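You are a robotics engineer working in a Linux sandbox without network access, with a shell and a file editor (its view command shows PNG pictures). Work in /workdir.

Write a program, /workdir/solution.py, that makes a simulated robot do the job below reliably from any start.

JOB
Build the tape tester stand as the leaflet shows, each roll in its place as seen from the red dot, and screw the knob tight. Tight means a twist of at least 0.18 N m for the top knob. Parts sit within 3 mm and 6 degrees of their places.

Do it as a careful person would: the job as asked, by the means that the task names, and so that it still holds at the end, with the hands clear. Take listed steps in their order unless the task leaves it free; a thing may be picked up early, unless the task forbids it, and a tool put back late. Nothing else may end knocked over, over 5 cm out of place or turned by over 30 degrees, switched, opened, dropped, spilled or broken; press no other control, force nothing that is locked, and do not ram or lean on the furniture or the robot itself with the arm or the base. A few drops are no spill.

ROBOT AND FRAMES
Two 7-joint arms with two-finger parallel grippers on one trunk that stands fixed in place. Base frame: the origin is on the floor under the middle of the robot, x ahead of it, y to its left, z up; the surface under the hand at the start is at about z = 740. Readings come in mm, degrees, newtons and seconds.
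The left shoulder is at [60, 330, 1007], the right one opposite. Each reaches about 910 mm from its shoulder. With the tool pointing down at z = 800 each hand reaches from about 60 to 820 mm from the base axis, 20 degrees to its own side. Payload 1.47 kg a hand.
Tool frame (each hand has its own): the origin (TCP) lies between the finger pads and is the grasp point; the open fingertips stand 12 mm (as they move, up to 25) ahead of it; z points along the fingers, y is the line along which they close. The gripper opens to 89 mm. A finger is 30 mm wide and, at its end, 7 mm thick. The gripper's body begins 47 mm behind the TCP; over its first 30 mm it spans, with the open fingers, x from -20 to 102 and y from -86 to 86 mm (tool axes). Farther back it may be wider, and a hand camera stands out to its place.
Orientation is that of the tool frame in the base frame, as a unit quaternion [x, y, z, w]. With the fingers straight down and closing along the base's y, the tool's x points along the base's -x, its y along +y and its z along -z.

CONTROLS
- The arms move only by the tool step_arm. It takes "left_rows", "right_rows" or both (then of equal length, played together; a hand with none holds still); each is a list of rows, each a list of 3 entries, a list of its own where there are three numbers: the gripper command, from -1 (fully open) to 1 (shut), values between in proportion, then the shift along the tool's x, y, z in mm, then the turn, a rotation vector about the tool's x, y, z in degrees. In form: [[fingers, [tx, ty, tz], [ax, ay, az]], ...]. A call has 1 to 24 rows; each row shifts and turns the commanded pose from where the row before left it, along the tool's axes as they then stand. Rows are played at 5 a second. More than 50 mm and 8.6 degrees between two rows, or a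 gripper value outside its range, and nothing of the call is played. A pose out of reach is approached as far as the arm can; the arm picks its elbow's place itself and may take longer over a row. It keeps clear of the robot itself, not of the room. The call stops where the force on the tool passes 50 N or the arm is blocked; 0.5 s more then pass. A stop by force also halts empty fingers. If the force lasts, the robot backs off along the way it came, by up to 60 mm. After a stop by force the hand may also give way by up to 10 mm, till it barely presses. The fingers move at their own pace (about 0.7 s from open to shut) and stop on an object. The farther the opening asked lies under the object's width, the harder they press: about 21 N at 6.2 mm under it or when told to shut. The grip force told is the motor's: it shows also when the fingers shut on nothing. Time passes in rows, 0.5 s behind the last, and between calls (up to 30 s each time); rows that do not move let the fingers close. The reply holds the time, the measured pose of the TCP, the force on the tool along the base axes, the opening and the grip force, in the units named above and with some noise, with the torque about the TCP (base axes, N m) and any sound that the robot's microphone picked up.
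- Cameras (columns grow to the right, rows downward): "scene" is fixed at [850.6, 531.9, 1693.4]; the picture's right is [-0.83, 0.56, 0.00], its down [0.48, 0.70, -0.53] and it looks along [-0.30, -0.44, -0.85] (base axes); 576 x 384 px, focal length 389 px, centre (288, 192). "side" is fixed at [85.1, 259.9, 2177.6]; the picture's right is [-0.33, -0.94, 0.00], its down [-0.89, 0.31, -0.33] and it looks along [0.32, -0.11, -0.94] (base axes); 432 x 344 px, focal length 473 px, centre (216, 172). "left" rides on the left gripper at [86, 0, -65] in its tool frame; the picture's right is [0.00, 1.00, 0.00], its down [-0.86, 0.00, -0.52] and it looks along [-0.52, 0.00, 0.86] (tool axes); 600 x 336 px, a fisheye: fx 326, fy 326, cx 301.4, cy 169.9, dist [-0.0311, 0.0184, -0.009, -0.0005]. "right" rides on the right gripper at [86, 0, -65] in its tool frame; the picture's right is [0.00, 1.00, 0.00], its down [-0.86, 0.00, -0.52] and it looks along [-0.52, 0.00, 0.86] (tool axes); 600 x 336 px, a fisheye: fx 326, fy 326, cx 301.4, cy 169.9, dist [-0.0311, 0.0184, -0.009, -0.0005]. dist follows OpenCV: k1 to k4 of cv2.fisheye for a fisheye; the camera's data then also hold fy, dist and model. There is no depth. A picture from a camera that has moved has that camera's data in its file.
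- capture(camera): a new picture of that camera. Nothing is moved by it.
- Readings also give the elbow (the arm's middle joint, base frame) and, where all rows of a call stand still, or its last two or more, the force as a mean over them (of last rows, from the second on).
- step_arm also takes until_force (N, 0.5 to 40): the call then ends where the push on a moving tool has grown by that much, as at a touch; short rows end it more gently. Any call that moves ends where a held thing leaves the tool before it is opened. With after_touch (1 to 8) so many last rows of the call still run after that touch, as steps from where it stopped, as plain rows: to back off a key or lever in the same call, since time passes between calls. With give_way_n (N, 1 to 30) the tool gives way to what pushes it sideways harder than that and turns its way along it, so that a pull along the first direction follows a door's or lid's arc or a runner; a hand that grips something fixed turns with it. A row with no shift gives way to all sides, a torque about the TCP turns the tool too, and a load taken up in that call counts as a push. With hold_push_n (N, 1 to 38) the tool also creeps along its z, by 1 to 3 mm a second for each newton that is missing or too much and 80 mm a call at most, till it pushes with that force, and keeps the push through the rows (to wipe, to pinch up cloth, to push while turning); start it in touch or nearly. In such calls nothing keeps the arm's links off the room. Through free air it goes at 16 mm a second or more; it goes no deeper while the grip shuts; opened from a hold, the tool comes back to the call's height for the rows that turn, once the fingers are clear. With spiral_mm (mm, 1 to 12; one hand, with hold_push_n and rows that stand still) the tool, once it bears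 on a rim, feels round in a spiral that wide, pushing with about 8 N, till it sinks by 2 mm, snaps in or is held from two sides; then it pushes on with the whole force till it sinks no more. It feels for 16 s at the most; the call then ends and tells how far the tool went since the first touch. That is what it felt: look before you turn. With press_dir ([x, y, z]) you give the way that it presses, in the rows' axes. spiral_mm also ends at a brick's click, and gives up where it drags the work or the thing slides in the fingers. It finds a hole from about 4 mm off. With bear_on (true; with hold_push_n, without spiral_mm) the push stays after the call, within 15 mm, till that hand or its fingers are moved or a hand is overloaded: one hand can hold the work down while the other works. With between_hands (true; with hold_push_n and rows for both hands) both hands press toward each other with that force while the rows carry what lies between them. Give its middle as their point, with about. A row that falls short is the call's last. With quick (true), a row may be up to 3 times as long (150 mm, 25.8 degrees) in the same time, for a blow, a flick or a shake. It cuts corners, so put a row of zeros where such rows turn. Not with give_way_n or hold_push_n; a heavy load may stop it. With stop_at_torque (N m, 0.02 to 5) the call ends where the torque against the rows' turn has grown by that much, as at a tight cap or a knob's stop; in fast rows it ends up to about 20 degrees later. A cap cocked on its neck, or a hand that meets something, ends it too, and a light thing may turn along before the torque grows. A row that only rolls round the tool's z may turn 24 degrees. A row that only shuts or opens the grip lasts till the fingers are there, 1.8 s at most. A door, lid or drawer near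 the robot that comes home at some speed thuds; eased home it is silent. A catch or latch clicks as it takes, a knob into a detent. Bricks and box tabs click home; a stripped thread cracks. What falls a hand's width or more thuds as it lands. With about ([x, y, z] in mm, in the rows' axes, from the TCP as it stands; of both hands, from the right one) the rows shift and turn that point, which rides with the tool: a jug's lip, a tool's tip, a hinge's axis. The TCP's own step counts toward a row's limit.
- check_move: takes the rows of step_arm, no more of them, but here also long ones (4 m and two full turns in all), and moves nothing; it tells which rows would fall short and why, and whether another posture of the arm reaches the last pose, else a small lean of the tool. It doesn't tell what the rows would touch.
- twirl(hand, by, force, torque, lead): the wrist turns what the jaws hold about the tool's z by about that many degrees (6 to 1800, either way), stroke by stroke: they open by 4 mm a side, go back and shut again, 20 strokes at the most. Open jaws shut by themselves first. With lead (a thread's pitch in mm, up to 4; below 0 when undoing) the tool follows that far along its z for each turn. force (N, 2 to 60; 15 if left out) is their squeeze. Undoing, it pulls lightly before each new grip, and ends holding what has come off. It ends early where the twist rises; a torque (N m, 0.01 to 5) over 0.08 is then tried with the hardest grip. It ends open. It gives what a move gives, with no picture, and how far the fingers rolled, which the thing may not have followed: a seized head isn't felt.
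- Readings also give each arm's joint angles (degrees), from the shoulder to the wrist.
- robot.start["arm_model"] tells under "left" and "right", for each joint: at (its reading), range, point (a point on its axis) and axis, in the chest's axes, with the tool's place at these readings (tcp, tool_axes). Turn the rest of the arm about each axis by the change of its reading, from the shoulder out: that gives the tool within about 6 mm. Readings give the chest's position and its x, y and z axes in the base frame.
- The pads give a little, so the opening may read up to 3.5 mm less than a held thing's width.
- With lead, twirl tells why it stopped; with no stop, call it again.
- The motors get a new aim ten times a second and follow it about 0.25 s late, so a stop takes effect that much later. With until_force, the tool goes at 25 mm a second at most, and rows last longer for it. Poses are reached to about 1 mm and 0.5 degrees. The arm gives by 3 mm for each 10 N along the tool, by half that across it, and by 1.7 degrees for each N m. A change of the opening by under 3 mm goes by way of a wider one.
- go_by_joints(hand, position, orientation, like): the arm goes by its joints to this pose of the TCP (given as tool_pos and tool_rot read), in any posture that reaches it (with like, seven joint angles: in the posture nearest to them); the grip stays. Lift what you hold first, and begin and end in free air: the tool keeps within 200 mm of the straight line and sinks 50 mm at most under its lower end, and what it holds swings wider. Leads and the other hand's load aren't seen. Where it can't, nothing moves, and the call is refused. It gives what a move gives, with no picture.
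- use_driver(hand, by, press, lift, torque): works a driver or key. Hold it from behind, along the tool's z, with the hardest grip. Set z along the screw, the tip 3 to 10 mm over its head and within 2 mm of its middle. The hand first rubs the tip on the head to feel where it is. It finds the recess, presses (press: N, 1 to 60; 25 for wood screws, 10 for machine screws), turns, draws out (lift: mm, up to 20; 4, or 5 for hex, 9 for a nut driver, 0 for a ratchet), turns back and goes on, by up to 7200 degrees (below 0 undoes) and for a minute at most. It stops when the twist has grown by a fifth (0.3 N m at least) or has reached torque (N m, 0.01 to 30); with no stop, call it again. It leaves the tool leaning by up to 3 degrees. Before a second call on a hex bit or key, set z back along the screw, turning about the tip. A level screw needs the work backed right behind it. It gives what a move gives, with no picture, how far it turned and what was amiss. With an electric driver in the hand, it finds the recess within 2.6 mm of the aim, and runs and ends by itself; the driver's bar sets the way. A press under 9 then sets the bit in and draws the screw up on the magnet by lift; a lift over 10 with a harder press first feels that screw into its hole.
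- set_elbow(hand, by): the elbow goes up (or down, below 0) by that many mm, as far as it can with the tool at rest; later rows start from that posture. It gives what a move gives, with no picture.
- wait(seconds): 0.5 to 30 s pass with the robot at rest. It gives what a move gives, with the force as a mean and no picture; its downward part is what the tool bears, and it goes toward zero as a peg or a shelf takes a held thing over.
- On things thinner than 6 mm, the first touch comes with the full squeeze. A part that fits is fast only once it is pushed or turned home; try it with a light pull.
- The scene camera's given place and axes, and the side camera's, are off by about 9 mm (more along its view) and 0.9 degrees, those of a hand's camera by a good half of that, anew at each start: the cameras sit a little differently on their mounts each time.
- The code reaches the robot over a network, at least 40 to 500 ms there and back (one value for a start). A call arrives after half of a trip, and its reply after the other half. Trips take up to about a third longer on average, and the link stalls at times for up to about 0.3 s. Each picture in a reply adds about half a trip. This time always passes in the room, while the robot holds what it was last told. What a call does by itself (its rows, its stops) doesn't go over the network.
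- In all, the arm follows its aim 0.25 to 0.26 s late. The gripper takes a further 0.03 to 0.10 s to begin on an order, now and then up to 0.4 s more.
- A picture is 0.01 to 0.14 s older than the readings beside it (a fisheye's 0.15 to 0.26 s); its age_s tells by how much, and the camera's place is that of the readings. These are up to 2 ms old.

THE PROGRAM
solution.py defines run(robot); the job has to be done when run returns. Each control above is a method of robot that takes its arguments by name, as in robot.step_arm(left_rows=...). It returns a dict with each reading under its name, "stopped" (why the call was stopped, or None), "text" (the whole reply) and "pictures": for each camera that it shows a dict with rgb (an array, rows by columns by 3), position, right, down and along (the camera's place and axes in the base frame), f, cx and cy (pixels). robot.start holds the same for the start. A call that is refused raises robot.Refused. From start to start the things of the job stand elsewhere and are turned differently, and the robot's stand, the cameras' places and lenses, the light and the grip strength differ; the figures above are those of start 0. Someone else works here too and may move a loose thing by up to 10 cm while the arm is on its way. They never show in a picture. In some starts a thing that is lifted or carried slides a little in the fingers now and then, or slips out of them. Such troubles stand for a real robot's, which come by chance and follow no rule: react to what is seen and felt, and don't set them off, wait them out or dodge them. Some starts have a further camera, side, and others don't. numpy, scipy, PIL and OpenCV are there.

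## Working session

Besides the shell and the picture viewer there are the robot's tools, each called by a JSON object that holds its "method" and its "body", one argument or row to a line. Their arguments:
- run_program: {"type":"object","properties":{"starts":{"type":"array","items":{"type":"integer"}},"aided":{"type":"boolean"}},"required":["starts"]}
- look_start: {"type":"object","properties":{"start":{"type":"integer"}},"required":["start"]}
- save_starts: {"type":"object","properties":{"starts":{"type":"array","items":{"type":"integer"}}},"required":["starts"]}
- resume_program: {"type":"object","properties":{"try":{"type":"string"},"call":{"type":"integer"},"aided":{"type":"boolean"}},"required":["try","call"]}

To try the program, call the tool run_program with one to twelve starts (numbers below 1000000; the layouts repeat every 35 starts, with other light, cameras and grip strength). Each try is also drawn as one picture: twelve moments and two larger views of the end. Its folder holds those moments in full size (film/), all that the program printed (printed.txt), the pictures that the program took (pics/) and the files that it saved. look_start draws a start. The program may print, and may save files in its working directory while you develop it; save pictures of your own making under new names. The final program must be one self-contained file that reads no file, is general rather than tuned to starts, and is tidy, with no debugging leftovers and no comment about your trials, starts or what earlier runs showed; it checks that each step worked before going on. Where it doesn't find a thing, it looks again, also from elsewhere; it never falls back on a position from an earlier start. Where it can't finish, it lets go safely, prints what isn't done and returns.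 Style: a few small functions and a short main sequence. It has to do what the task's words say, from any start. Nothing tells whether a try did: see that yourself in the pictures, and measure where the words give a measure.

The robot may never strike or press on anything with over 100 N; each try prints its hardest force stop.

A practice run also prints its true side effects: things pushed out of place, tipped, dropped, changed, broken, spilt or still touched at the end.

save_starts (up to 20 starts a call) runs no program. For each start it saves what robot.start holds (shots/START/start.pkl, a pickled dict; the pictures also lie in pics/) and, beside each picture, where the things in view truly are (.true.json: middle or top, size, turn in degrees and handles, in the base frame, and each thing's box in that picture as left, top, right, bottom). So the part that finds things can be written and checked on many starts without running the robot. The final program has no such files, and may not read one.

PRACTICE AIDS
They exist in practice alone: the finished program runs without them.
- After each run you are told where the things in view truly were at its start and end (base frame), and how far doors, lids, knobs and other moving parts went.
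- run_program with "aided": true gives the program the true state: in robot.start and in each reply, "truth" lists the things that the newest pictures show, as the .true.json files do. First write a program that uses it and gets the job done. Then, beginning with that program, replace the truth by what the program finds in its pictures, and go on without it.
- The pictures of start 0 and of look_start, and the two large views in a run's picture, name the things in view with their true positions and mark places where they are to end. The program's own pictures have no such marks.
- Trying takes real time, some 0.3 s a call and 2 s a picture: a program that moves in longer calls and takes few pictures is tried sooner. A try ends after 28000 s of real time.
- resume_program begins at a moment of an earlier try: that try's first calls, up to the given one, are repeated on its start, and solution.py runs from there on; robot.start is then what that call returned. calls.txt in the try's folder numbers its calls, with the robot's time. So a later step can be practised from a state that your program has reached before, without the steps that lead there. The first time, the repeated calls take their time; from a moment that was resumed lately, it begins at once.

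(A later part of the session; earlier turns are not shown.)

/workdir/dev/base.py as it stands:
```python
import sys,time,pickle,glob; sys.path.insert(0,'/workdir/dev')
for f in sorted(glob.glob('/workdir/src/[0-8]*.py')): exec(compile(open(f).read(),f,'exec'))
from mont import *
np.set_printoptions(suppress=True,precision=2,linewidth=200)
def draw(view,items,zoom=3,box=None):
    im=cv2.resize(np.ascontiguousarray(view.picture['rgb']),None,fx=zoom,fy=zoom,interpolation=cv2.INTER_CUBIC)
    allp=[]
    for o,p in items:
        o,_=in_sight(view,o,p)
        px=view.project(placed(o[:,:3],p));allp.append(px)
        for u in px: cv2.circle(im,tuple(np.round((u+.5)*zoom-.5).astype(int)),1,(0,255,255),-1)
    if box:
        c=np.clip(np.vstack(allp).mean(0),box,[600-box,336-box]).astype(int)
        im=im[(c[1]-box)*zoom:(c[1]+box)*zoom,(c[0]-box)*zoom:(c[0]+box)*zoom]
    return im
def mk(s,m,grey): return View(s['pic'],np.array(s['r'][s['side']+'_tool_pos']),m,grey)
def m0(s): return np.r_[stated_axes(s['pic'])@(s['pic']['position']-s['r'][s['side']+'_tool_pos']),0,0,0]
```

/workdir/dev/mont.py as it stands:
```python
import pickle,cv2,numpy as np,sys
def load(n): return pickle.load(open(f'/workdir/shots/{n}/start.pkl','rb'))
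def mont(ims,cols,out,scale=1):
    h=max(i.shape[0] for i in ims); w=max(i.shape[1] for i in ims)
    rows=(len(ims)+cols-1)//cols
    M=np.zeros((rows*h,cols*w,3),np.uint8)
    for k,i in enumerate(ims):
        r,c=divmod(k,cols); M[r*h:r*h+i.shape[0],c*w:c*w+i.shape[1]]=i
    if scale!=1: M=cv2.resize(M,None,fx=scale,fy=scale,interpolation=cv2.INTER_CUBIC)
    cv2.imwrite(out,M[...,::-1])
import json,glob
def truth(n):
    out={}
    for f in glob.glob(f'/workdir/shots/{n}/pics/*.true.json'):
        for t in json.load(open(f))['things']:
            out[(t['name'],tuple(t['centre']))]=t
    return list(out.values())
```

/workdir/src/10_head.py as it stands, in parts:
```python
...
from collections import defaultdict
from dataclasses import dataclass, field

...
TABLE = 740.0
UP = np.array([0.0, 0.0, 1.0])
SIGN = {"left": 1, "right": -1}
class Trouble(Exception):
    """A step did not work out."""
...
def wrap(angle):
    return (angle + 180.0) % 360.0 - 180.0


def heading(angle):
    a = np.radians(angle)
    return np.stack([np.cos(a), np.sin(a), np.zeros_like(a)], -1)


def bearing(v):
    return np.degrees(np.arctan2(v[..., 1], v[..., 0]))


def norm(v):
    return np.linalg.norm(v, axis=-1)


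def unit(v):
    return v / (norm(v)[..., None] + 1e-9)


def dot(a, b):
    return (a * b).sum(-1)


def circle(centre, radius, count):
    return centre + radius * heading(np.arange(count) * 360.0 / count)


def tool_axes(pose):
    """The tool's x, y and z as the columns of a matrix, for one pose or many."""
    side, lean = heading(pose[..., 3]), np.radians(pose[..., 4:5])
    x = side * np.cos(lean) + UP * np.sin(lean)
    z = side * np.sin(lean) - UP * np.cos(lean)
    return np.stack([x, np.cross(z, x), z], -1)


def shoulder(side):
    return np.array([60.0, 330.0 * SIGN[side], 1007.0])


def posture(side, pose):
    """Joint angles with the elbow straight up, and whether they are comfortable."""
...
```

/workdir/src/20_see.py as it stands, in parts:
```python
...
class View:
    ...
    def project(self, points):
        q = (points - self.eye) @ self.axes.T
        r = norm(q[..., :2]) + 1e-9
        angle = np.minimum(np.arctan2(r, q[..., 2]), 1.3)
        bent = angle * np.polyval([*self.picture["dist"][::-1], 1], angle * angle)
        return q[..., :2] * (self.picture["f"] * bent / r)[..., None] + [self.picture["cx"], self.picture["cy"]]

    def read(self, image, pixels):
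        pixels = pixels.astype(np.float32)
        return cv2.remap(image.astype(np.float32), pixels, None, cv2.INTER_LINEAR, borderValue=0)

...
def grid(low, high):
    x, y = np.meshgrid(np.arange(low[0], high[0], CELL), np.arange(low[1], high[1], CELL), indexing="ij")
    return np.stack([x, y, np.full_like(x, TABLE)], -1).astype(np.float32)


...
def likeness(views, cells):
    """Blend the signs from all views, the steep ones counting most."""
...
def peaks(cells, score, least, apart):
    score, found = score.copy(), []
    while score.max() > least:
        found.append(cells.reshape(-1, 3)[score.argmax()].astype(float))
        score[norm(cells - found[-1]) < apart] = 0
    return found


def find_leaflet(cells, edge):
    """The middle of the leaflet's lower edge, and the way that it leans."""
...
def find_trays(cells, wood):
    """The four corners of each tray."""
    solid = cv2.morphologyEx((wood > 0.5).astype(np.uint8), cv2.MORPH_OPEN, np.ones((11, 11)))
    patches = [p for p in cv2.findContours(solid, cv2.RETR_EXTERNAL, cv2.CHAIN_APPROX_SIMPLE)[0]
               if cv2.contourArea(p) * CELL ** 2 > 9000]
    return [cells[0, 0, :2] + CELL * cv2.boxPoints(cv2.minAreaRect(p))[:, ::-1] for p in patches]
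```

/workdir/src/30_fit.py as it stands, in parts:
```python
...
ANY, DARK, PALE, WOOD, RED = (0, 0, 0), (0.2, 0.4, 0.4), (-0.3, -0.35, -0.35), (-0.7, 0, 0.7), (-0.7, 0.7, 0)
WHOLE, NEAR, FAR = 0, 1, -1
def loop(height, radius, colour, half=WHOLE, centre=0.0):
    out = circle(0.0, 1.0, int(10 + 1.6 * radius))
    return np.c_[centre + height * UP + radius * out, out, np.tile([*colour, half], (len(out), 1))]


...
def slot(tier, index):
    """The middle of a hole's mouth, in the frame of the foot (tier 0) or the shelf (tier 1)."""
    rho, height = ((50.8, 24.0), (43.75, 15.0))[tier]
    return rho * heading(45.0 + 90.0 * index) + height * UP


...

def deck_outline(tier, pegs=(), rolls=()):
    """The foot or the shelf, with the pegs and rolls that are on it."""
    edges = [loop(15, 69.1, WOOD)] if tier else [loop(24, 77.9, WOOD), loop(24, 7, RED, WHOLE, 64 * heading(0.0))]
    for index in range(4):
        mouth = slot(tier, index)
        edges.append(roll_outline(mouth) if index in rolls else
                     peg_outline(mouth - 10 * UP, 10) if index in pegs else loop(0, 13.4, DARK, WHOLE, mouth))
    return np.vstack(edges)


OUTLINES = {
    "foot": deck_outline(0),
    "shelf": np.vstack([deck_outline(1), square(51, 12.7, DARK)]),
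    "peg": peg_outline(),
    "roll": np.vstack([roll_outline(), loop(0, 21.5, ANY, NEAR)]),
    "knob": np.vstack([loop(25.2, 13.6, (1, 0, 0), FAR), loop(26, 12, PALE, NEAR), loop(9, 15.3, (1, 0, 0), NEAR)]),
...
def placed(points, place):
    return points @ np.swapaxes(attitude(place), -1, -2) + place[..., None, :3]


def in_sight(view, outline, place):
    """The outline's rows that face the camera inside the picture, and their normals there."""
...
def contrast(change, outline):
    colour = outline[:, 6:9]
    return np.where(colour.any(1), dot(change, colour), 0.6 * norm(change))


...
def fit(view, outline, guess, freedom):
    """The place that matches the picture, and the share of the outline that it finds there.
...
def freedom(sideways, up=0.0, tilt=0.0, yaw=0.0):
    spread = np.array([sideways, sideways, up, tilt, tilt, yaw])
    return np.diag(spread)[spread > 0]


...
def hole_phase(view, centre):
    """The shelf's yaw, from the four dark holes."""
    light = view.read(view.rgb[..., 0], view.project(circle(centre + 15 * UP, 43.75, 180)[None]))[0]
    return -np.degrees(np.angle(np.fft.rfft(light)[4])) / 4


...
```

```bash
cd /workdir
cat > src/40_world.py <<'E'


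# --------------------------------------------------------------- the table

@dataclass(frozen=True)
class Kind:
    width: float      # where the fingers take it
    height: float
    radius: float
    tips: tuple       # heights of the fingertips over its base, the best first
    travel: float     # how far it goes down from the first touch to its seat


KINDS = {"peg": Kind(26, 38, 13, (16,), 10), "roll": Kind(43, 20, 21.5, (5, 10, 14), 28),
         "shelf": Kind(29, 51, 69, (26,), 66), "knob": Kind(31, 26, 16, (7, 13), 0)}
# Hue and saturation of the tapes, and each tier's rolls anticlockwise from the red dot.
TAPES = {"red": (3, 0.56), "orange": (29, 0.6), "yellow": (48, 0.57), "green": (102, 0.36),
         "teal": (181, 0.42), "blue": (224, 0.43), "purple": (275, 0.42), "pink": (342, 0.24)}
TIERS = (("yellow", "green", "blue", "red"), ("orange", "teal", "purple", "pink"))
SHELF_SEAT, STUD_TOP = 89.0, 155.0


@dataclass(eq=False)
class Part:
    kind: str
    place: np.ndarray
    name: str


@dataclass
class Stand:
    """What is built so far. The decks are the places of the foot and, later, the shelf."""
    decks: list
    pegs: tuple = field(default_factory=lambda: ([], []))
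    rolls: tuple = field(default_factory=lambda: ([], []))

    def outline(self):
        tier = len(self.decks) - 1
        return deck_outline(tier, self.pegs[tier], self.rolls[tier])

    def move_to(self, place):
        shift = place - self.decks[-1]
        self.decks = [deck + shift * [1, 1, 0, 0, 0, 1] for deck in self.decks[:-1]] + [place]

    def seat(self, kind, index):
        """The place where a part belongs."""
        deck = self.decks[-1]
        if kind in ("shelf", "knob"):
            return deck + [0, 0, SHELF_SEAT if kind == "shelf" else KINDS["shelf"].height, 0, 0, 0]
        mouth = placed(slot(len(self.decks) - 1, index)[None], deck)[0]
        return np.r_[mouth - (10 * UP if kind == "peg" else 0), 0, 0, 0]

    def blocks(self):
        foot = self.decks[0]
        rows = [column(foot, r, h) for r, h in ((78, 24), (13, SHELF_SEAT), (9, 141), (5, STUD_TOP))]
        rows += [column(shelf, r, h) for shelf in self.decks[1:] for r, h in ((69, 15), (15, 51))]
        for tier, deck in enumerate(self.decks):
            mouths = placed(np.array([slot(tier, index) for index in range(4)]), deck)
            rows += [column(mouths[index], 13, 28) for index in self.pegs[tier]]
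            rows += [column(mouths[index], 21.5, 20) for index in self.rolls[tier]]
        return rows


def column(base, radius, height):
    return wall(base, base, radius, base[2] + height)


def wall(start, end, radius, top):
    """Everything under top and within radius of a line on the table is blocked."""
    return [*start[:2], *end[:2], radius, top]


@dataclass
class World:
    stand: Stand
    wanted: list
    loose: list = field(default_factory=list)
    trays: list = field(default_factory=list)
    leaflet: np.ndarray = None
    back: float = 0.0         # the way in which the leaflet leans
    right_wall: float = -460.0

    def behind_leaflet(self, points):
        return dot((points - self.leaflet) * [1, 1, 0], heading(self.back))

    def tray_depth(self, point):
        """How far inside a tray the point lies; below 0 if outside."""
        return max([cv2.pointPolygonTest(tray.astype(np.float32), point[:2].tolist(), True) for tray in self.trays],
                   default=-1000)

    def blocks(self, without=None):
        back, left = heading(self.back), heading(self.back + 90)
        rows = self.stand.blocks()
        for part in self.loose:
            if part is not without and part.kind == "shelf":
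                rows += [column(part.place, 69, 15), column(part.place, 15, 51)]
            elif part is not without:
                rows.append(column(part.place, KINDS[part.kind].radius, KINDS[part.kind].height))
        rows += [wall(tray[k - 1], tray[k], 6, TABLE + 11) for tray in self.trays for k in range(4)]
        rows += [wall(self.leaflet + d * back - 215 * left, self.leaflet + d * back + 215 * left, 8, TABLE + 1.8 * d + 12)
                 for d in range(5, 160, 10)]
        rows.append(wall(self.leaflet + 285 * back - 900 * left, self.leaflet + 285 * back + 900 * left, 100, 3000))
        rows.append(wall((0, self.right_wall - 100), (1200, self.right_wall - 100), 100, 3000))
        return np.array(rows)


def best_view(views, point):
    def merit(view):
        rim = view.project(circle(point + 20 * UP, 25.0, 12)[None])
        return view.read(view.clear, rim).min() + unit(view.eye - point)[2]
    return max(views, key=merit)


def measure(view, kind, place, spread=3.0):
    return fit(view, OUTLINES[kind], place, freedom(spread, yaw=spread * (kind == "shelf")))


def name_rolls(views, rolls, names):
    """Give each roll the wanted colour that it is most like."""
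    def chroma(hue, saturation):
        return saturation * heading(float(hue))

    seen = []
    for roll in rolls:
        view = best_view(views, roll.place[:3])
        tape = np.median(view.read(view.rgb, view.project(circle(roll.place[:3] + 20 * UP, 19.0, 24)[None])), 1)
        seen.append(chroma(*cv2.cvtColor(tape[None], cv2.COLOR_RGB2HSV)[0, 0, :2]))
    cost = norm(np.reshape(seen, (-1, 1, 3)) - np.reshape([chroma(*TAPES[name]) for name in names], (-1, 3))) ** 2
    pairs = zip(*linear_sum_assignment(cost))
    return [Part("roll", rolls[i].place, names[j]) for i, j in pairs if cost[i, j] < 0.3 ** 2]


def find_parts(world, views, cells, like):
    """Fill in the trays and the loose parts that are still wanted."""
    behind, beside = world.behind_leaflet(cells), dot(cells - world.leaflet, heading(world.back + 90))
    free = (behind < 150) & ((behind < -8) | (abs(beside) > 218)) & (norm(cells - world.stand.decks[0][:3]) > 86)
    shelves = peaks(cells, like["shelf"] * free, 0.65, 100)[:"shelf" in world.wanted]
    for centre in shelves:
        free &= norm(cells - centre) > 76
    world.trays = find_trays(cells, like["tray"] * free)
    world.loose = []
    for kind, least in (("shelf", 0), ("peg", 0.7), ("roll", 0.4), ("knob", 0.4)):
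        found = []
        for centre in shelves if kind == "shelf" else peaks(cells, like[kind] * free, least, 24)[:14]:
            view = best_view(views, centre)
            floor = TABLE + 4 * (world.tray_depth(centre) > 0)
            place, share = measure(view, kind, np.r_[centre[:2], floor, 0, 0, hole_phase(view, centre)])
            if share > 0.55:
                found.append(Part(kind, place, kind))
                free &= norm((cells - place[:3])[..., :2]) > KINDS[kind].radius + 10
        colours = [name for name in world.wanted if name in TAPES]
        world.loose += name_rolls(views, found, colours) if kind == "roll" else found[:world.wanted.count(kind)]
    world.right_wall = min([world.right_wall] + [part.place[1] - 120 for part in world.loose])


def scan(view, outline, guess, span=120):
    """The level shift of a round outline that gives the most contrast."""
    outline, normals = in_sight(view, outline, guess)
    steps = np.arange(-span, span + 1, 3.0)
    shifts = np.stack(np.meshgrid(steps, steps, [0.0]), -1).reshape(-1, 1, 3)
    pixels = view.project(placed(outline[:, :3], guess) + shifts)
    outer, inner = (np.log(view.read(view.rgb, pixels + s * 3 * normals) + 0.12) for s in (1, -1))
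    return guess + np.r_[shifts[np.clip(contrast(outer - inner, outline), -0.1, 0.35).sum(1).argmax(), 0], 0, 0, 0]


def find_stand(view, stand, least=0.4):
    """Measure the stand where it was, else search round there. Gives how far it has moved."""
    before, tier, outline = stand.decks[-1], len(stand.decks) - 1, stand.outline()
    place, share = fit(view, outline, before, freedom(1.5, yaw=1.5))
    if share < least:
        rim = RIMS[tier]
        centre = fit(view, rim, scan(view, rim, before), freedom(3))[0]
        tries = [fit(view, outline, centre + [0, 0, 0, 0, 0, turn], freedom(1.5, yaw=4)) for turn in range(-40, 41, 10)]
        place, share = max(tries, key=lambda t: t[1])
    if share < least:
        raise Trouble("the stand is not in sight")
    stand.move_to(place)
    return norm(place[:2] - before[:2]) + abs(place[5] - before[5])
E
python - <<'E'
s=open('/workdir/src/30_fit.py').read()
s=s.replace('''def deck_outline(tier, pegs=(), rolls=()):
    """The foot or the shelf, with the pegs and rolls that are on it."""
    edges = [loop(15, 69.1, WOOD)] if tier else [loop(24, 77.9, WOOD), loop(24, 7, RED, WHOLE, 64 * heading(0.0))]
''','''RIMS = loop(24, 77.9, WOOD), loop(15, 69.1, WOOD)


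def deck_outline(tier, pegs=(), rolls=()):
    """The foot or the shelf, with the pegs and rolls that are on it."""
    edges = [RIMS[tier]] + [loop(24, 7, RED, WHOLE, 64 * heading(0.0))] * (tier == 0)
''')
open('/workdir/src/30_fit.py','w').write(s)
E
cat > src/50_plan.py <<'E'


# ---------------------------------------------------------------- planning

LEANS = (-15.0, 0.0, 12.0, 25.0, 35.0, 43.0, 50.0)
YAWS = np.arange(0.0, 360.0, 10.0)
CRUISE = 985.0
PARKED = {"left": np.array([350.0, 600, 1100, 0, 0]), "right": np.array([380.0, -330, 1150, 0, 0])}


@dataclass
class Hold:
    """How a part sits in the hand: its base in the tool frame, the lean at which it is upright, its yaw there."""
    kind: str
    offset: np.ndarray
    lean: float
    twist: float = 0.0

    def pose(self, base, yaw):
        """The hand's pose, or poses, with the part's base there."""
        pose = np.stack(np.broadcast_arrays(0.0, 0.0, 0.0, yaw, self.lean), -1)
        pose[..., :3] = base[:3] - tool_axes(pose) @ self.offset
        return pose

    def place(self, pose):
        return np.r_[pose[:3] + tool_axes(pose) @ self.offset, 0, 0, pose[3] + self.twist]


def finger_length(opening):
    return np.interp(opening, [26, 45, 65, 89], [25, 23.5, 20, 12])


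def planned_hold(kind, lean, tips):
    """The hold whose lowest fingertip corner is so far over the part's base."""
    x, slant = np.clip(-lean / 3, -11, 11), np.radians(lean)
    rise = tips + (15 - abs(x)) * abs(np.sin(slant))
    return Hold(kind, np.array([x - rise * np.sin(slant), 0, finger_length(KINDS[kind].width) + rise * np.cos(slant)]), lean)


def hand_balls(opening, shut_to):
    """Balls (x, y, z, radius) in the tool frame that fill the hand, with the fingers at two openings."""
    balls = [(-44, 0, -92, 19), (-44, 0, -110, 19), (87, 0, -77, 18), (99, 0, -84, 19), (62, 0, -108, 15),
             (0, 0, -170, 42), (0, 0, -210, 46), (0, 0, -250, 52)]
    balls += [(x, y, -62, 17) for x in (-4, 12) for y in (-38, -13, 13, 38)]
    balls += [(x, y, z, 23) for x in (-15, 15) for y in (-32, 0, 32) for z in (-95, -132)]
    for width in (opening, shut_to):
        tip = finger_length(width)
        for s in (1, -1):
            balls += [(x, s * (width / 2 + 4), tip - 3.5, 4) for x in (-12, -6, 0, 6, 12)]
            balls += [(x, s * (width / 2 + 7), tip - z, 8) for x in (-8, 8) for z in (17, 30, 43)]
            balls += [(0, s * (width / 2 + y), tip - z, 13) for y, z in ((22, 52), (36, 72))]
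    return np.array(balls, float)


def clearance(side, poses, balls, blocks):
    """The least gap between the hand and anything else; below 0 also where the arm can't be."""
    other = PARKED["left" if side == "right" else "right"]
    blocks = np.vstack([blocks, wall(other - 300 * np.eye(5)[0], other + 60 * np.eye(5)[0], 100, 3000)])
    points = poses[..., None, :3] + balls[:, :3] @ np.swapaxes(tool_axes(poses), -1, -2)
    gap = points[..., 2] - TABLE
    for block in blocks:
        line, off = block[2:4] - block[:2], points[..., :2] - block[:2]
        off = off - np.clip(off @ line / (line @ line + 1e-9), 0, 1)[..., None] * line
        gap = np.minimum(gap, np.hypot(np.maximum(norm(off) - block[4], 0), np.maximum(points[..., 2] - block[5], 0)))
    reachable = posture(side, poses)[1] & (abs(turn_of(side, poses)) < 152)
    return np.where(reachable, (gap - balls[:, 3]).min(-1), -99.0)


def turn_of(side, pose):
    """The hand's yaw as counted from the direction of the arm."""
    return wrap(pose[..., 3] - bearing(pose[..., :3] - shoulder(side)))


def shifted(pose, up=0.0, ahead=0.0, left=0.0):
    moved = np.array(pose)
    moved[..., :3] += up * UP + ahead * heading(pose[..., 3]) + left * heading(pose[..., 3] + 90)
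    return moved


def way_up(world, side, pose, balls, blocks):
    """A pose at cruising height, in front of the leaflet, with a free straight way from this one."""
    inward = unit((shoulder(side) - pose[:3]) * [1, 1, 0])
    for pull in range(0, 241, 30):
        top = np.r_[pose[:2] + pull * inward[:2], max(CRUISE, pose[2]), pose[3:]]
        if world.behind_leaflet(top[:3]) < 0 and clearance(side, np.linspace(pose, top, 12)[1:], balls, blocks).min() > 2:
            return top
    return None


def discomfort(side, poses, balls, blocks, rise):
    """The cost of working at each of these poses, coming from rise above it."""
    gap = clearance(side, poses, balls, blocks)
    possible = (gap > 1) & posture(side, shifted(poses, rise))[1]
    return np.where(possible, 30 / np.maximum(gap, 1) + (turn_of(side, poses) / 90) ** 2, np.inf)


def placing_costs(side, hold, seat, yaws, blocks):
    width = KINDS[hold.kind].width
    return discomfort(side, hold.pose(seat, yaws), hand_balls(width + 10, width), blocks, KINDS[hold.kind].travel + 20)


def plans(world, part, seat, busy):
    """All ways to take the part and put it straight on its seat (if given), the best first."""
    kind, blocks, ways = KINDS[part.kind], world.blocks(part), []
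    leans = (0.0,) if part.kind == "knob" and seat is not None else LEANS
    for side, lean, tips in product(SIGN, leans, kind.tips):
        hold = planned_hold(part.kind, lean, tips)
        poses = hold.pose(part.place, YAWS)
        if not posture(side, poses)[1].any():
            continue
        cost = discomfort(side, poses, hand_balls(kind.width + 18, kind.width), blocks, 45)
        if seat is not None and part.kind == "shelf":
            cost += np.tile(placing_costs(side, hold, seat, YAWS + seat[5] - part.place[5], blocks).reshape(4, 9).min(0), 4)
        elif seat is not None:
            cost += placing_costs(side, hold, seat, YAWS, blocks).min()
        cost += ((lean - 22) / 18) ** 2 + (tips - kind.tips[0]) + 2 * (side != busy)
        ways += [(cost[k], side, hold, poses[k]) for k in np.argsort(cost)[:3] if cost[k] < np.inf]
    return sorted(ways, key=lambda way: way[0])


def placing_yaw(world, side, hold, seat):
    yaws = seat[5] - hold.twist + np.arange(0.0, 360.0, 90.0) if hold.kind == "shelf" else YAWS
    cost = placing_costs(side, hold, seat, yaws, world.blocks())
    if cost.min() == np.inf:
        raise Trouble(f"the {hold.kind} can't be placed as it is held")
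    return yaws[cost.argmin()]


def free_spot(world, side, hold):
    """The hand's pose for setting its part down on bare table, where it is easy to take up again."""
    blocks, foot = world.blocks(), world.stand.decks[0][:3]
    spots = np.stack(np.meshgrid(np.arange(360.0, 640, 20), np.arange(-360.0, 420, 20), [TABLE]), -1).reshape(-1, 3)
    line, off = blocks[:, 2:4] - blocks[:, :2], spots[:, None, :2] - blocks[:, :2]
    off -= np.clip(dot(off, line) / (dot(line, line) + 1e-9), 0, 1)[..., None] * line
    room = (norm(off) - blocks[:, 4]).min(1) - KINDS[hold.kind].radius
    merit = np.minimum(room, 70) - 0.1 * norm(spots - foot) - 0.1 * abs(spots[:, 0] - 420)
    for k in np.argsort(-merit):
        if room[k] > 12 and world.tray_depth(spots[k]) < 0:
            cost = placing_costs(side, hold, spots[k], YAWS, blocks)
            if cost.min() < np.inf:
                return hold.pose(spots[k], YAWS[cost.argmin()])
    raise Trouble(f"there is no room to set the {hold.kind} down")
E
sed -i 's/^from dataclasses import dataclass, field/from dataclasses import dataclass, field\nfrom itertools import product/' src/10_head.py
cat > dev/t_plan.py <<'E'
exec(open('/workdir/dev/base.py').read())
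M=pickle.load(open('dev/M008.pkl','rb'))
for n in (1,2,6,12):
    S=pickle.load(open(f'runs/008_start{n}/shots.pkl','rb'))
    V=[mk(s,*M[n,s['side']][:2]) for s in S[:4]];t=time.time()
    cells=grid([280,-640],[990,640]);L=likeness(V,cells)
    w=World(Stand([M[n,'left'][2]]),['peg']*8+list(TAPES)+['shelf','knob'])
    _,w.leaflet,w.back=find_leaflet(cells,L['edge'])
    find_parts(w,V,cells,L);print(n,time.time()-t,len(w.loose))
    for p in w.loose:
        d=min([(np.hypot(*(np.array(t['centre'])-p.place[:3])[:2]),t['foot_top_z'][0]) for t in truth(n) if p.name in t['name']]+[(99,0)])
        t=time.time();W=plans(w,p,w.stand.seat(p.kind,0),'left')
        print('  ',p.name,p.place[:3],np.round(d,1),[(round(c,1),s,h.lean,q[3]) for c,s,h,q in W[:1]],round(time.time()-t,1))
E
python dev/t_plan.py | sed 's/np.float64//g'
```

```text
1 4.833186864852905 18
   shelf [695.01 228.67 740.  ] [  0.3 740. ] [((6.8), 'left', 12.0, (340.0))] 0.2
   peg [668.04 354.48 744.  ] [ 77.8 744. ] [((8.9), 'left', 25.0, (290.0))] 0.1
   peg [891.19 439.8  740.  ] [  0.3 740. ] [((11.4), 'left', 50.0, (330.0))] 0.1
   peg [661.27 431.53 744.  ] [  0.5 744. ] [((8.6), 'left', 25.0, (70.0))] 0.1
   peg [594.06 541.85 740.  ] [  1.5 740. ] [((8.6), 'left', 25.0, (340.0))] 0.1
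   peg [591.81 312.34 740.  ] [  1.4 740. ] [((10.5), 'left', 25.0, (90.0))] 0.2
   peg [695.73 118.91 740.  ] [  1.1 740. ] [((8.5), 'left', 25.0, (310.0))] 0.2
   peg [458.38 378.54 740.  ] [  0.8 740. ] [((8.7), 'left', 25.0, (60.0))] 0.2
   peg [394.95 280.94 740.  ] [  0.1 740. ] [((8.7), 'left', 25.0, (300.0))] 0.2
   orange [ 533.09 -303.89  740.  ] [  0.1 740. ] [((14.0), 'right', 25.0, (310.0))] 0.6
   yellow [759.19  98.35 740.  ] [  0.7 740. ] [((13.4), 'left', 25.0, (330.0))] 0.5
   blue [ 839.19 -144.89  740.  ] [  0.2 740. ] [((13.7), 'right', 25.0, (10.0))] 0.2
   red [ 345.7  -186.83  740.  ] [  0.9 740. ] [((14.0), 'right', 25.0, (80.0))] 0.7
   teal [559.68 -61.63 744.  ] [  0.7 744. ] [((12.5), 'left', 25.0, (30.0))] 0.8
   purple [ 719.79 -105.66  744.  ] [99  0] [((11.2), 'left', 25.0, (0.0))] 0.6
   green [554.73 237.   740.  ] [  0.3 740. ] [((13.7), 'right', 25.0, (50.0))] 0.7
   pink [623.47 -52.5  744.  ] [  0.7 744. ] [((13.3), 'left', 25.0, (50.0))] 0.7
   knob [677.32  48.58 740.  ] [99  0] [] 0.0
2 5.037954330444336 17
   shelf [758.56 164.97 740.  ] [  1.1 740. ] [((6.7), 'left', 25.0, (0.0))] 0.1
   peg [771.04 398.44 744.  ] [  1.4 744. ] [((7.0), 'left', 25.0, (70.0))] 0.1
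   peg [879.13 402.85 740.  ] [  0.9 740. ] [((7.1), 'left', 35.0, (20.0))] 0.1
   peg [869.27 470.3  740.  ] [ 69. 740.] [((7.1), 'left', 35.0, (350.0))] 0.1
   peg [497.23  94.86 740.  ] [  0.9 740. ] [((7.9), 'left', 35.0, (20.0))] 0.2
   peg [434.71 266.19 740.  ] [  1.2 740. ] [((7.0), 'left', 25.0, (300.0))] 0.2
   peg [399.72 334.96 740.  ] [  1. 740.] [((7.0), 'left', 25.0, (310.0))] 0.2
   peg [468.73 208.57 740.  ] [  0.6 740. ] [((7.1), 'left', 25.0, (290.0))] 0.2
   peg [514.62 380.91 740.  ] [  1. 740.] [((7.1), 'left', 25.0, (60.0))] 0.2
   teal [773.59 -17.89 740.  ] [  1.2 740. ] [((11.3), 'left', 25.0, (330.0))] 0.4
   pink [ 864.34 -321.69  740.  ] [  1.4 740. ] [((13.3), 'right', 25.0, (0.0))] 0.2
   red [ 510.24 -171.79  740.  ] [  1.2 740. ] [((11.4), 'left', 25.0, (280.0))] 0.7
   purple [ 579.65 -372.95  740.  ] [99  0] [((13.5), 'right', 12.0, (30.0))] 0.4
   blue [519.21 -70.94 740.  ] [  1.3 740. ] [((11.5), 'left', 25.0, (0.0))] 0.7
   green [548.92 177.73 740.  ] [  0.7 740. ] [((11.5), 'left', 25.0, (30.0))] 0.9
   yellow [ 725.77 -231.38  744.  ] [  0.7 744. ] [((11.1), 'right', 25.0, (340.0))] 0.5
   knob [632.84 224.7  740.  ] [99  0] [] 0.1
6 5.791101455688477 17
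   shelf [754.6  88.  740. ] [  0.4 740. ] [((6.6), 'left', 25.0, (340.0))] 0.3
   peg [682.11 351.77 740.  ] [  0.8 740. ] [((7.2), 'left', 25.0, (300.0))] 0.2
   peg [602.89  93.33 740.  ] [  1.3 740. ] [((7.0), 'left', 25.0, (290.0))] 0.3
   peg [704.85 -31.07 740.  ] [  0.2 740. ] [((7.0), 'left', 25.0, (320.0))] 0.2
   peg [768.86 232.   744.  ] [  0.1 744. ] [((6.4), 'left', 25.0, (10.0))] 0.1
   peg [505.5  317.75 740.  ] [  0.9 740. ] [((7.0), 'left', 25.0, (310.0))] 0.2
   peg [655.87 278.34 744.  ] [ 77.2 740. ] [((7.0), 'left', 25.0, (50.0))] 0.2
   peg [623.28 391.15 740.  ] [  0.7 740. ] [((6.9), 'left', 25.0, (50.0))] 0.1
   peg [903.54 223.16 740.  ] [  0.5 740. ] [((15.9), 'left', 43.0, (330.0))] 0.0
   orange [ 450.82 -396.06  740.  ] [  0.2 740. ] [((13.8), 'right', 12.0, (50.0))] 0.6
   teal [ 612.44 -246.85  744.  ] [  0.6 744. ] [((9.5), 'left', 25.0, (310.0))] 0.7
   blue [ 756.46 -267.35  744.  ] [  0.6 744. ] [((11.1), 'right', 25.0, (30.0))] 0.4
   purple [800.96 -24.64 740.  ] [99  0] [((11.6), 'left', 35.0, (350.0))] 0.4
   green [ 759.7  -359.88  744.  ] [  0.3 744. ] [((15.5), 'right', 12.0, (300.0))] 0.4
   pink [ 640.17 -319.08  744.  ] [  0.8 744. ] [((11.3), 'right', 25.0, (320.0))] 0.5
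   yellow [ 647.25 -181.24  744.  ] [  0.8 744. ] [((9.1), 'left', 25.0, (290.0))] 0.6
   knob [ 450.77 -227.54  740.  ] [99  0] [] 0.1
12 4.806596994400024 18
   shelf [696.98 225.95 740.  ] [  0. 740.] [((6.8), 'left', 12.0, (10.0))] 0.2
   peg [554.49 540.35 740.  ] [  1.7 740. ] [((7.4), 'left', 25.0, (340.0))] 0.1
   peg [678.71  87.87 740.  ] [  1.7 740. ] [((7.3), 'left', 25.0, (310.0))] 0.2
   peg [500.03 549.08 740.  ] [  0.9 740. ] [((7.4), 'left', 25.0, (340.0))] 0.1
   peg [375.44 371.93 740.  ] [  1.2 740. ] [((7.8), 'left', 25.0, (60.0))] 0.2
   peg [435.09 384.39 740.  ] [ 61.2 740. ] [((7.9), 'left', 25.0, (60.0))] 0.2
   peg [577.58 402.82 744.  ] [  1.3 744. ] [((8.8), 'left', 35.0, (50.0))] 0.1
   peg [652.52 521.38 740.  ] [  1.7 740. ] [((7.4), 'left', 25.0, (340.0))] 0.2
   peg [632.4  424.69 744.  ] [  0.5 744. ] [((7.1), 'left', 25.0, (50.0))] 0.2
   pink [457.87  23.87 740.  ] [  1.1 740. ] [((11.8), 'left', 35.0, (10.0))] 0.8
   blue [ 575.29 -355.1   740.  ] [  0.3 740. ] [((13.4), 'right', 12.0, (30.0))] 0.4
   teal [ 545.86 -217.37  744.  ] [  0.4 744. ] [((16.0), 'left', 35.0, (280.0))] 0.7
   orange [533.52  33.17 740.  ] [  1. 740.] [((11.8), 'left', 12.0, (310.0))] 0.8
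   yellow [ 440.46 -108.01  740.  ] [  1.1 740. ] [((11.7), 'left', 35.0, (350.0))] 0.7
   purple [ 705.28 -334.61  740.  ] [99  0] [((13.3), 'right', 12.0, (0.0))] 0.4
   red [ 725.07 -195.45  744.  ] [  0.5 744. ] [((11.6), 'left', 50.0, (350.0))] 0.5
   green [703.3  -79.76 744.  ] [  0.8 744. ] [((9.4), 'left', 25.0, (330.0))] 0.7
   knob [763.8   80.08 740.  ] [99  0] [] 0.0
```

```bash
cd /workdir; wc -l src/*; cat src/20_see.py; grep -n "stopped\|spiral\|sank" runs/007_start0/printed.txt | cut -c1-420 | head -12; cat runs/007_start0/calls.txt | head -8
```

```text
   95 src/10_head.py
  123 src/20_see.py
  161 src/30_fit.py
  178 src/40_world.py
  142 src/50_plan.py
  699 total


# ------------------------------------------------------------------ seeing

class View:
    """A hand camera's picture, with the camera's true mount and the table made neutral."""

    def __init__(self, picture, tcp, mount, grey):
        self.picture, self.tcp = picture, tcp
        self.set_mount(mount)
        self.rgb = (picture["rgb"] / grey).astype(np.float32)
        self.hue, self.saturation, value = cv2.split(cv2.cvtColor(self.rgb, cv2.COLOR_RGB2HSV))
        self.wood = self.tint(27, 62, 0.1) & (self.rgb[..., 0] - self.rgb[..., 2] > 0.22)
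        fingers = (value < 0.45) & (self.saturation < 0.35) & (np.arange(len(value))[:, None] > 205)
        self.clear = 1 - cv2.morphologyEx(fingers.astype(np.float32), cv2.MORPH_OPEN, np.ones((7, 7)))

    def set_mount(self, mount):
        """The mount is the lens's offset from the TCP and its small turn, both in the stated axes."""
        axes = stated_axes(self.picture)
        self.eye = self.tcp + mount[:3] @ axes
        self.axes = Rotation.from_rotvec(mount[3:], degrees=True).as_matrix().T @ axes

    def project(self, points):
        q = (points - self.eye) @ self.axes.T
        r = norm(q[..., :2]) + 1e-9
        angle = np.minimum(np.arctan2(r, q[..., 2]), 1.3)
        bent = angle * np.polyval([*self.picture["dist"][::-1], 1], angle * angle)
        return q[..., :2] * (self.picture["f"] * bent / r)[..., None] + [self.picture["cx"], self.picture["cy"]]

    def read(self, image, pixels):
        pixels = pixels.astype(np.float32)
        return cv2.remap(image.astype(np.float32), pixels, None, cv2.INTER_LINEAR, borderValue=0)

    def tint(self, low, high, saturation):
        return (self.hue > low) & (self.hue < high) & (self.saturation > saturation)


def stated_axes(picture):
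    return np.array([picture[k] for k in ("right", "down", "along")])


def table_grey(picture):
    rgb = picture["rgb"].reshape(-1, 3).astype(float)
    return np.median(rgb[(rgb.min(1) > 60) & (rgb[:, 2] > 0.8 * rgb.max(1))], 0)


CELL = 1.5


def grid(low, high):
    x, y = np.meshgrid(np.arange(low[0], high[0], CELL), np.arange(low[1], high[1], CELL), indexing="ij")
    return np.stack([x, y, np.full_like(x, TABLE)], -1).astype(np.float32)


def ring_mean(image, inner, outer):
    steps = np.arange(-int(outer / CELL) - 1, int(outer / CELL) + 2) * CELL
    r = np.hypot(steps[:, None], steps)
    kernel = np.clip((r - inner) / CELL + 0.5, 0, 1) * np.clip((outer - r) / CELL + 0.5, 0, 1)
    return cv2.filter2D(image, -1, kernel / kernel.sum())


def signs_of_things(view, cells):
    """Per kind of thing: how much each table cell looks like its middle, and whether it is in sight."""
    low, middle, high = (view.project(cells + h * UP) for h in (6, 21, 36))
    wood = view.read(view.wood, middle)
    brown = [view.read(view.tint(10, 28, 0.25), level) for level in (low, middle, high)]
    green = view.read(view.tint(120, 175, 0.12), middle)
    colour = np.log(view.read(view.rgb, middle) + 0.12)
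    core, tape, bore, around = (ring_mean(colour, *r) for r in ((13.7, 15.5), (17, 20), (0, 11), (26, 32)))
    blotchy = np.sqrt(abs(ring_mean(colour ** 2, 17, 20) - tape ** 2).sum(2))
    white = core.min(2) - np.maximum(tape.min(2), ring_mean(colour, 10, 12.5).min(2))
    paper = cv2.blur(np.log(view.read(view.rgb.min(2), low) + 0.12), (3, 3))
    clear = view.read(view.clear, middle)
    small, large = ring_mean(clear, 0, 24), ring_mean(clear, 55, 85)
    return {
        "foot": (ring_mean(wood, 64, 75) - ring_mean(wood, 82, 92), large),
        "shelf": (ring_mean(wood, 55, 65) - ring_mean(wood, 71, 77), large),
        "peg": (np.minimum(ring_mean(brown[0], 0, 8), ring_mean(brown[2], 0, 8)) - ring_mean(brown[1], 26, 32), small),
        "knob": (ring_mean(green, 0, 14) - ring_mean(green, 24, 30), small),
        "roll": (2 * np.minimum(norm(tape - bore), norm(tape - around)) - 2 * blotchy + 2 * np.maximum(white, 0), small),
        "tray": (view.read(view.wood, low), small),
        "edge": (np.clip(cv2.filter2D(paper, -1, np.c_[[-1.0, 0, 0, 0, 0, 0, 1]]) / 0.3, 0, 1), small),
    }


def likeness(views, cells):
    """Blend the signs from all views, the steep ones counting most."""
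    total, weights = defaultdict(float), defaultdict(lambda: 1e-3)
    for view in views:
        steep = unit(view.eye - cells)[..., 2] ** 6
        for kind, (score, seen) in signs_of_things(view, cells).items():
            weight = steep * np.clip(seen * 10 - 9, 0, 1)
            total[kind] += weight * score
            weights[kind] += weight
    return {kind: total[kind] / weights[kind] for kind in total}


def peaks(cells, score, least, apart):
    score, found = score.copy(), []
    while score.max() > least:
        found.append(cells.reshape(-1, 3)[score.argmax()].astype(float))
        score[norm(cells - found[-1]) < apart] = 0
    return found


def find_leaflet(cells, edge):
    """The middle of the leaflet's lower edge, and the way that it leans."""
    best = (0, None, None)
    for yaw in np.arange(-15.0, 15.1, 1.0):
        half = 210 * heading(yaw + 90)[1::-1] / CELL
        kernel = cv2.line(np.zeros((81, 285)), *(np.round([142, 40] + s * half).astype(int) for s in (1, -1)), 1)
        match = cv2.filter2D(edge, -1, kernel / kernel.sum(), borderType=cv2.BORDER_CONSTANT)
        if match.max() > best[0]:
            best = match.max(), cells.reshape(-1, 3)[match.argmax()].astype(float), yaw
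    return best


def find_trays(cells, wood):
    """The four corners of each tray."""
    solid = cv2.morphologyEx((wood > 0.5).astype(np.uint8), cv2.MORPH_OPEN, np.ones((11, 11)))
    patches = [p for p in cv2.findContours(solid, cv2.RETR_EXTERNAL, cv2.CHAIN_APPROX_SIMPLE)[0]
               if cv2.contourArea(p) * CELL ** 2 > 9000]
    return [cells[0, 0, :2] + CELL * cv2.boxPoints(cv2.minAreaRect(p))[:, ::-1] for p in patches]
15:  dz -20 {'until_force': 6} moved [  1.3  -0.6 -10.1] at [485.4   3.6 797.3] F [-0.9 -0.5  1. ] stopped in row 9 (left hand): the force on the tool changed by as much as was asked; the commanded pose now lies on the row's line, as far along as the tool got w 25.5 ["stopped in row 9 (left hand): the force on the tool changed by as much as was asked; the commanded pose now lies on the row's line, as far along as the
33:  dz -20 {'until_force': 6} moved [-1.1 -0.1 -3.4] at [564.8   5.2 805.6] F [ 0.8 -0.5 -0.4] stopped in row 5 (left hand): the force on the tool changed by as much as was asked; the commanded pose now lies on the row's line, as far along as the tool got w 25.9 ["stopped in row 5 (left hand): the force on the tool changed by as much as was asked; the commanded pose now lies on the row's line, as far along as the to
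34:  spiral [-1.   0.5 -8.5] [564.    5.6 797.4] [-0.2  0.1  1.2] stopped in row 3 (left hand): it sank and bears again, or is held from two sides; the commanded pose is now the measured one 64.7 190.0, -200.0]
38:stopped in row 3 (left hand): it sank and bears again, or is held from two sides; the commanded pose is now the measured one
39:  dz -10 {'until_force': 6} moved [ 0.2 -0.1  0. ] at [564.2   5.5 797.4] F [ 0.5 -0.9  0.8] stopped in row 3 (left hand): the force on the tool changed by as much as was asked; the commanded pose now lies on the row's line, as far along as the tool got w 25.9 ["stopped in row 3 (left hand): the force on the tool changed by as much as was asked; the commanded pose now lies on the row's line, as far along as the to
57:  dz -20 {'until_force': 6} moved [ 0.4  0.  -2.1] at [565.9  85.5 808. ] F [0.1 0.1 0.1] stopped in row 4 (left hand): the force on the tool changed by as much as was asked; the commanded pose now lies on the row's line, as far along as the tool got w 25.9 ["stopped in row 4 (left hand): the force on the tool changed by as much as was asked; the commanded pose now lies on the row's line, as far along as the tool 
58:  spiral [ -4.3   1.8 -10.1] [561.6  87.3 797.9] [-0.4 -0.5  0.5] stopped in row 3 (left hand): it sank and bears again, or is held from two sides; the commanded pose is now the measured one 98.3 70.0, -130.0]
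62:stopped in row 3 (left hand): it sank and bears again, or is held from two sides; the commanded pose is now the measured one
63:  dz -10 {'until_force': 6} moved [0.1 0.  0. ] at [561.7  87.3 797.9] F [-0.7  0.9  0.6] stopped in row 3 (left hand): the force on the tool changed by as much as was asked; the commanded pose now lies on the row's line, as far along as the tool got w 25.9 ["stopped in row 3 (left hand): the force on the tool changed by as much as was asked; the commanded pose now lies on the row's line, as far along as the tool 
81:  dz -20 {'until_force': 6} moved [0.9 0.  0. ] at [487.7  85.  808.6] F [-0.9  0.2  0.1] stopped in row 3 (left hand): the force on the tool changed by as much as was asked; the commanded pose now lies on the row's line, as far along as the tool got w 26.1 ["stopped in row 3 (left hand): the force on the tool changed by as much as was asked; the commanded pose now lies on the row's line, as far along as the tool 
82:  spiral [-0.8  7.  -1.8] [487.   91.7 806.8] [-4.7 -1.3 10. ] None 141.5 , -0.2, 138.4, 0.0, 83.2, -30.0]
88:  dz -10 {'until_force': 6} moved [-0.7  0.3 -0.2] at [486.3  92.  806.6] F [-0.3 -1.2  2.5] stopped in row 3 (left hand): the force on the tool changed by as much as was asked; the commanded pose now lies on the row's line, as far along as the tool got w 25.6 ["stopped in row 3 (left hand): the force on the tool changed by as much as was asked; the commanded pose now lies on the row's line, as far along as the to
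1 3.4 s go_by_joints
2 6.5 s go_by_joints
3 7.7 s step_arm
4 9.6 s step_arm
5 10.8 s step_arm
6 11.9 s wait
7 11.9 s capture
8 13.2 s step_arm
```

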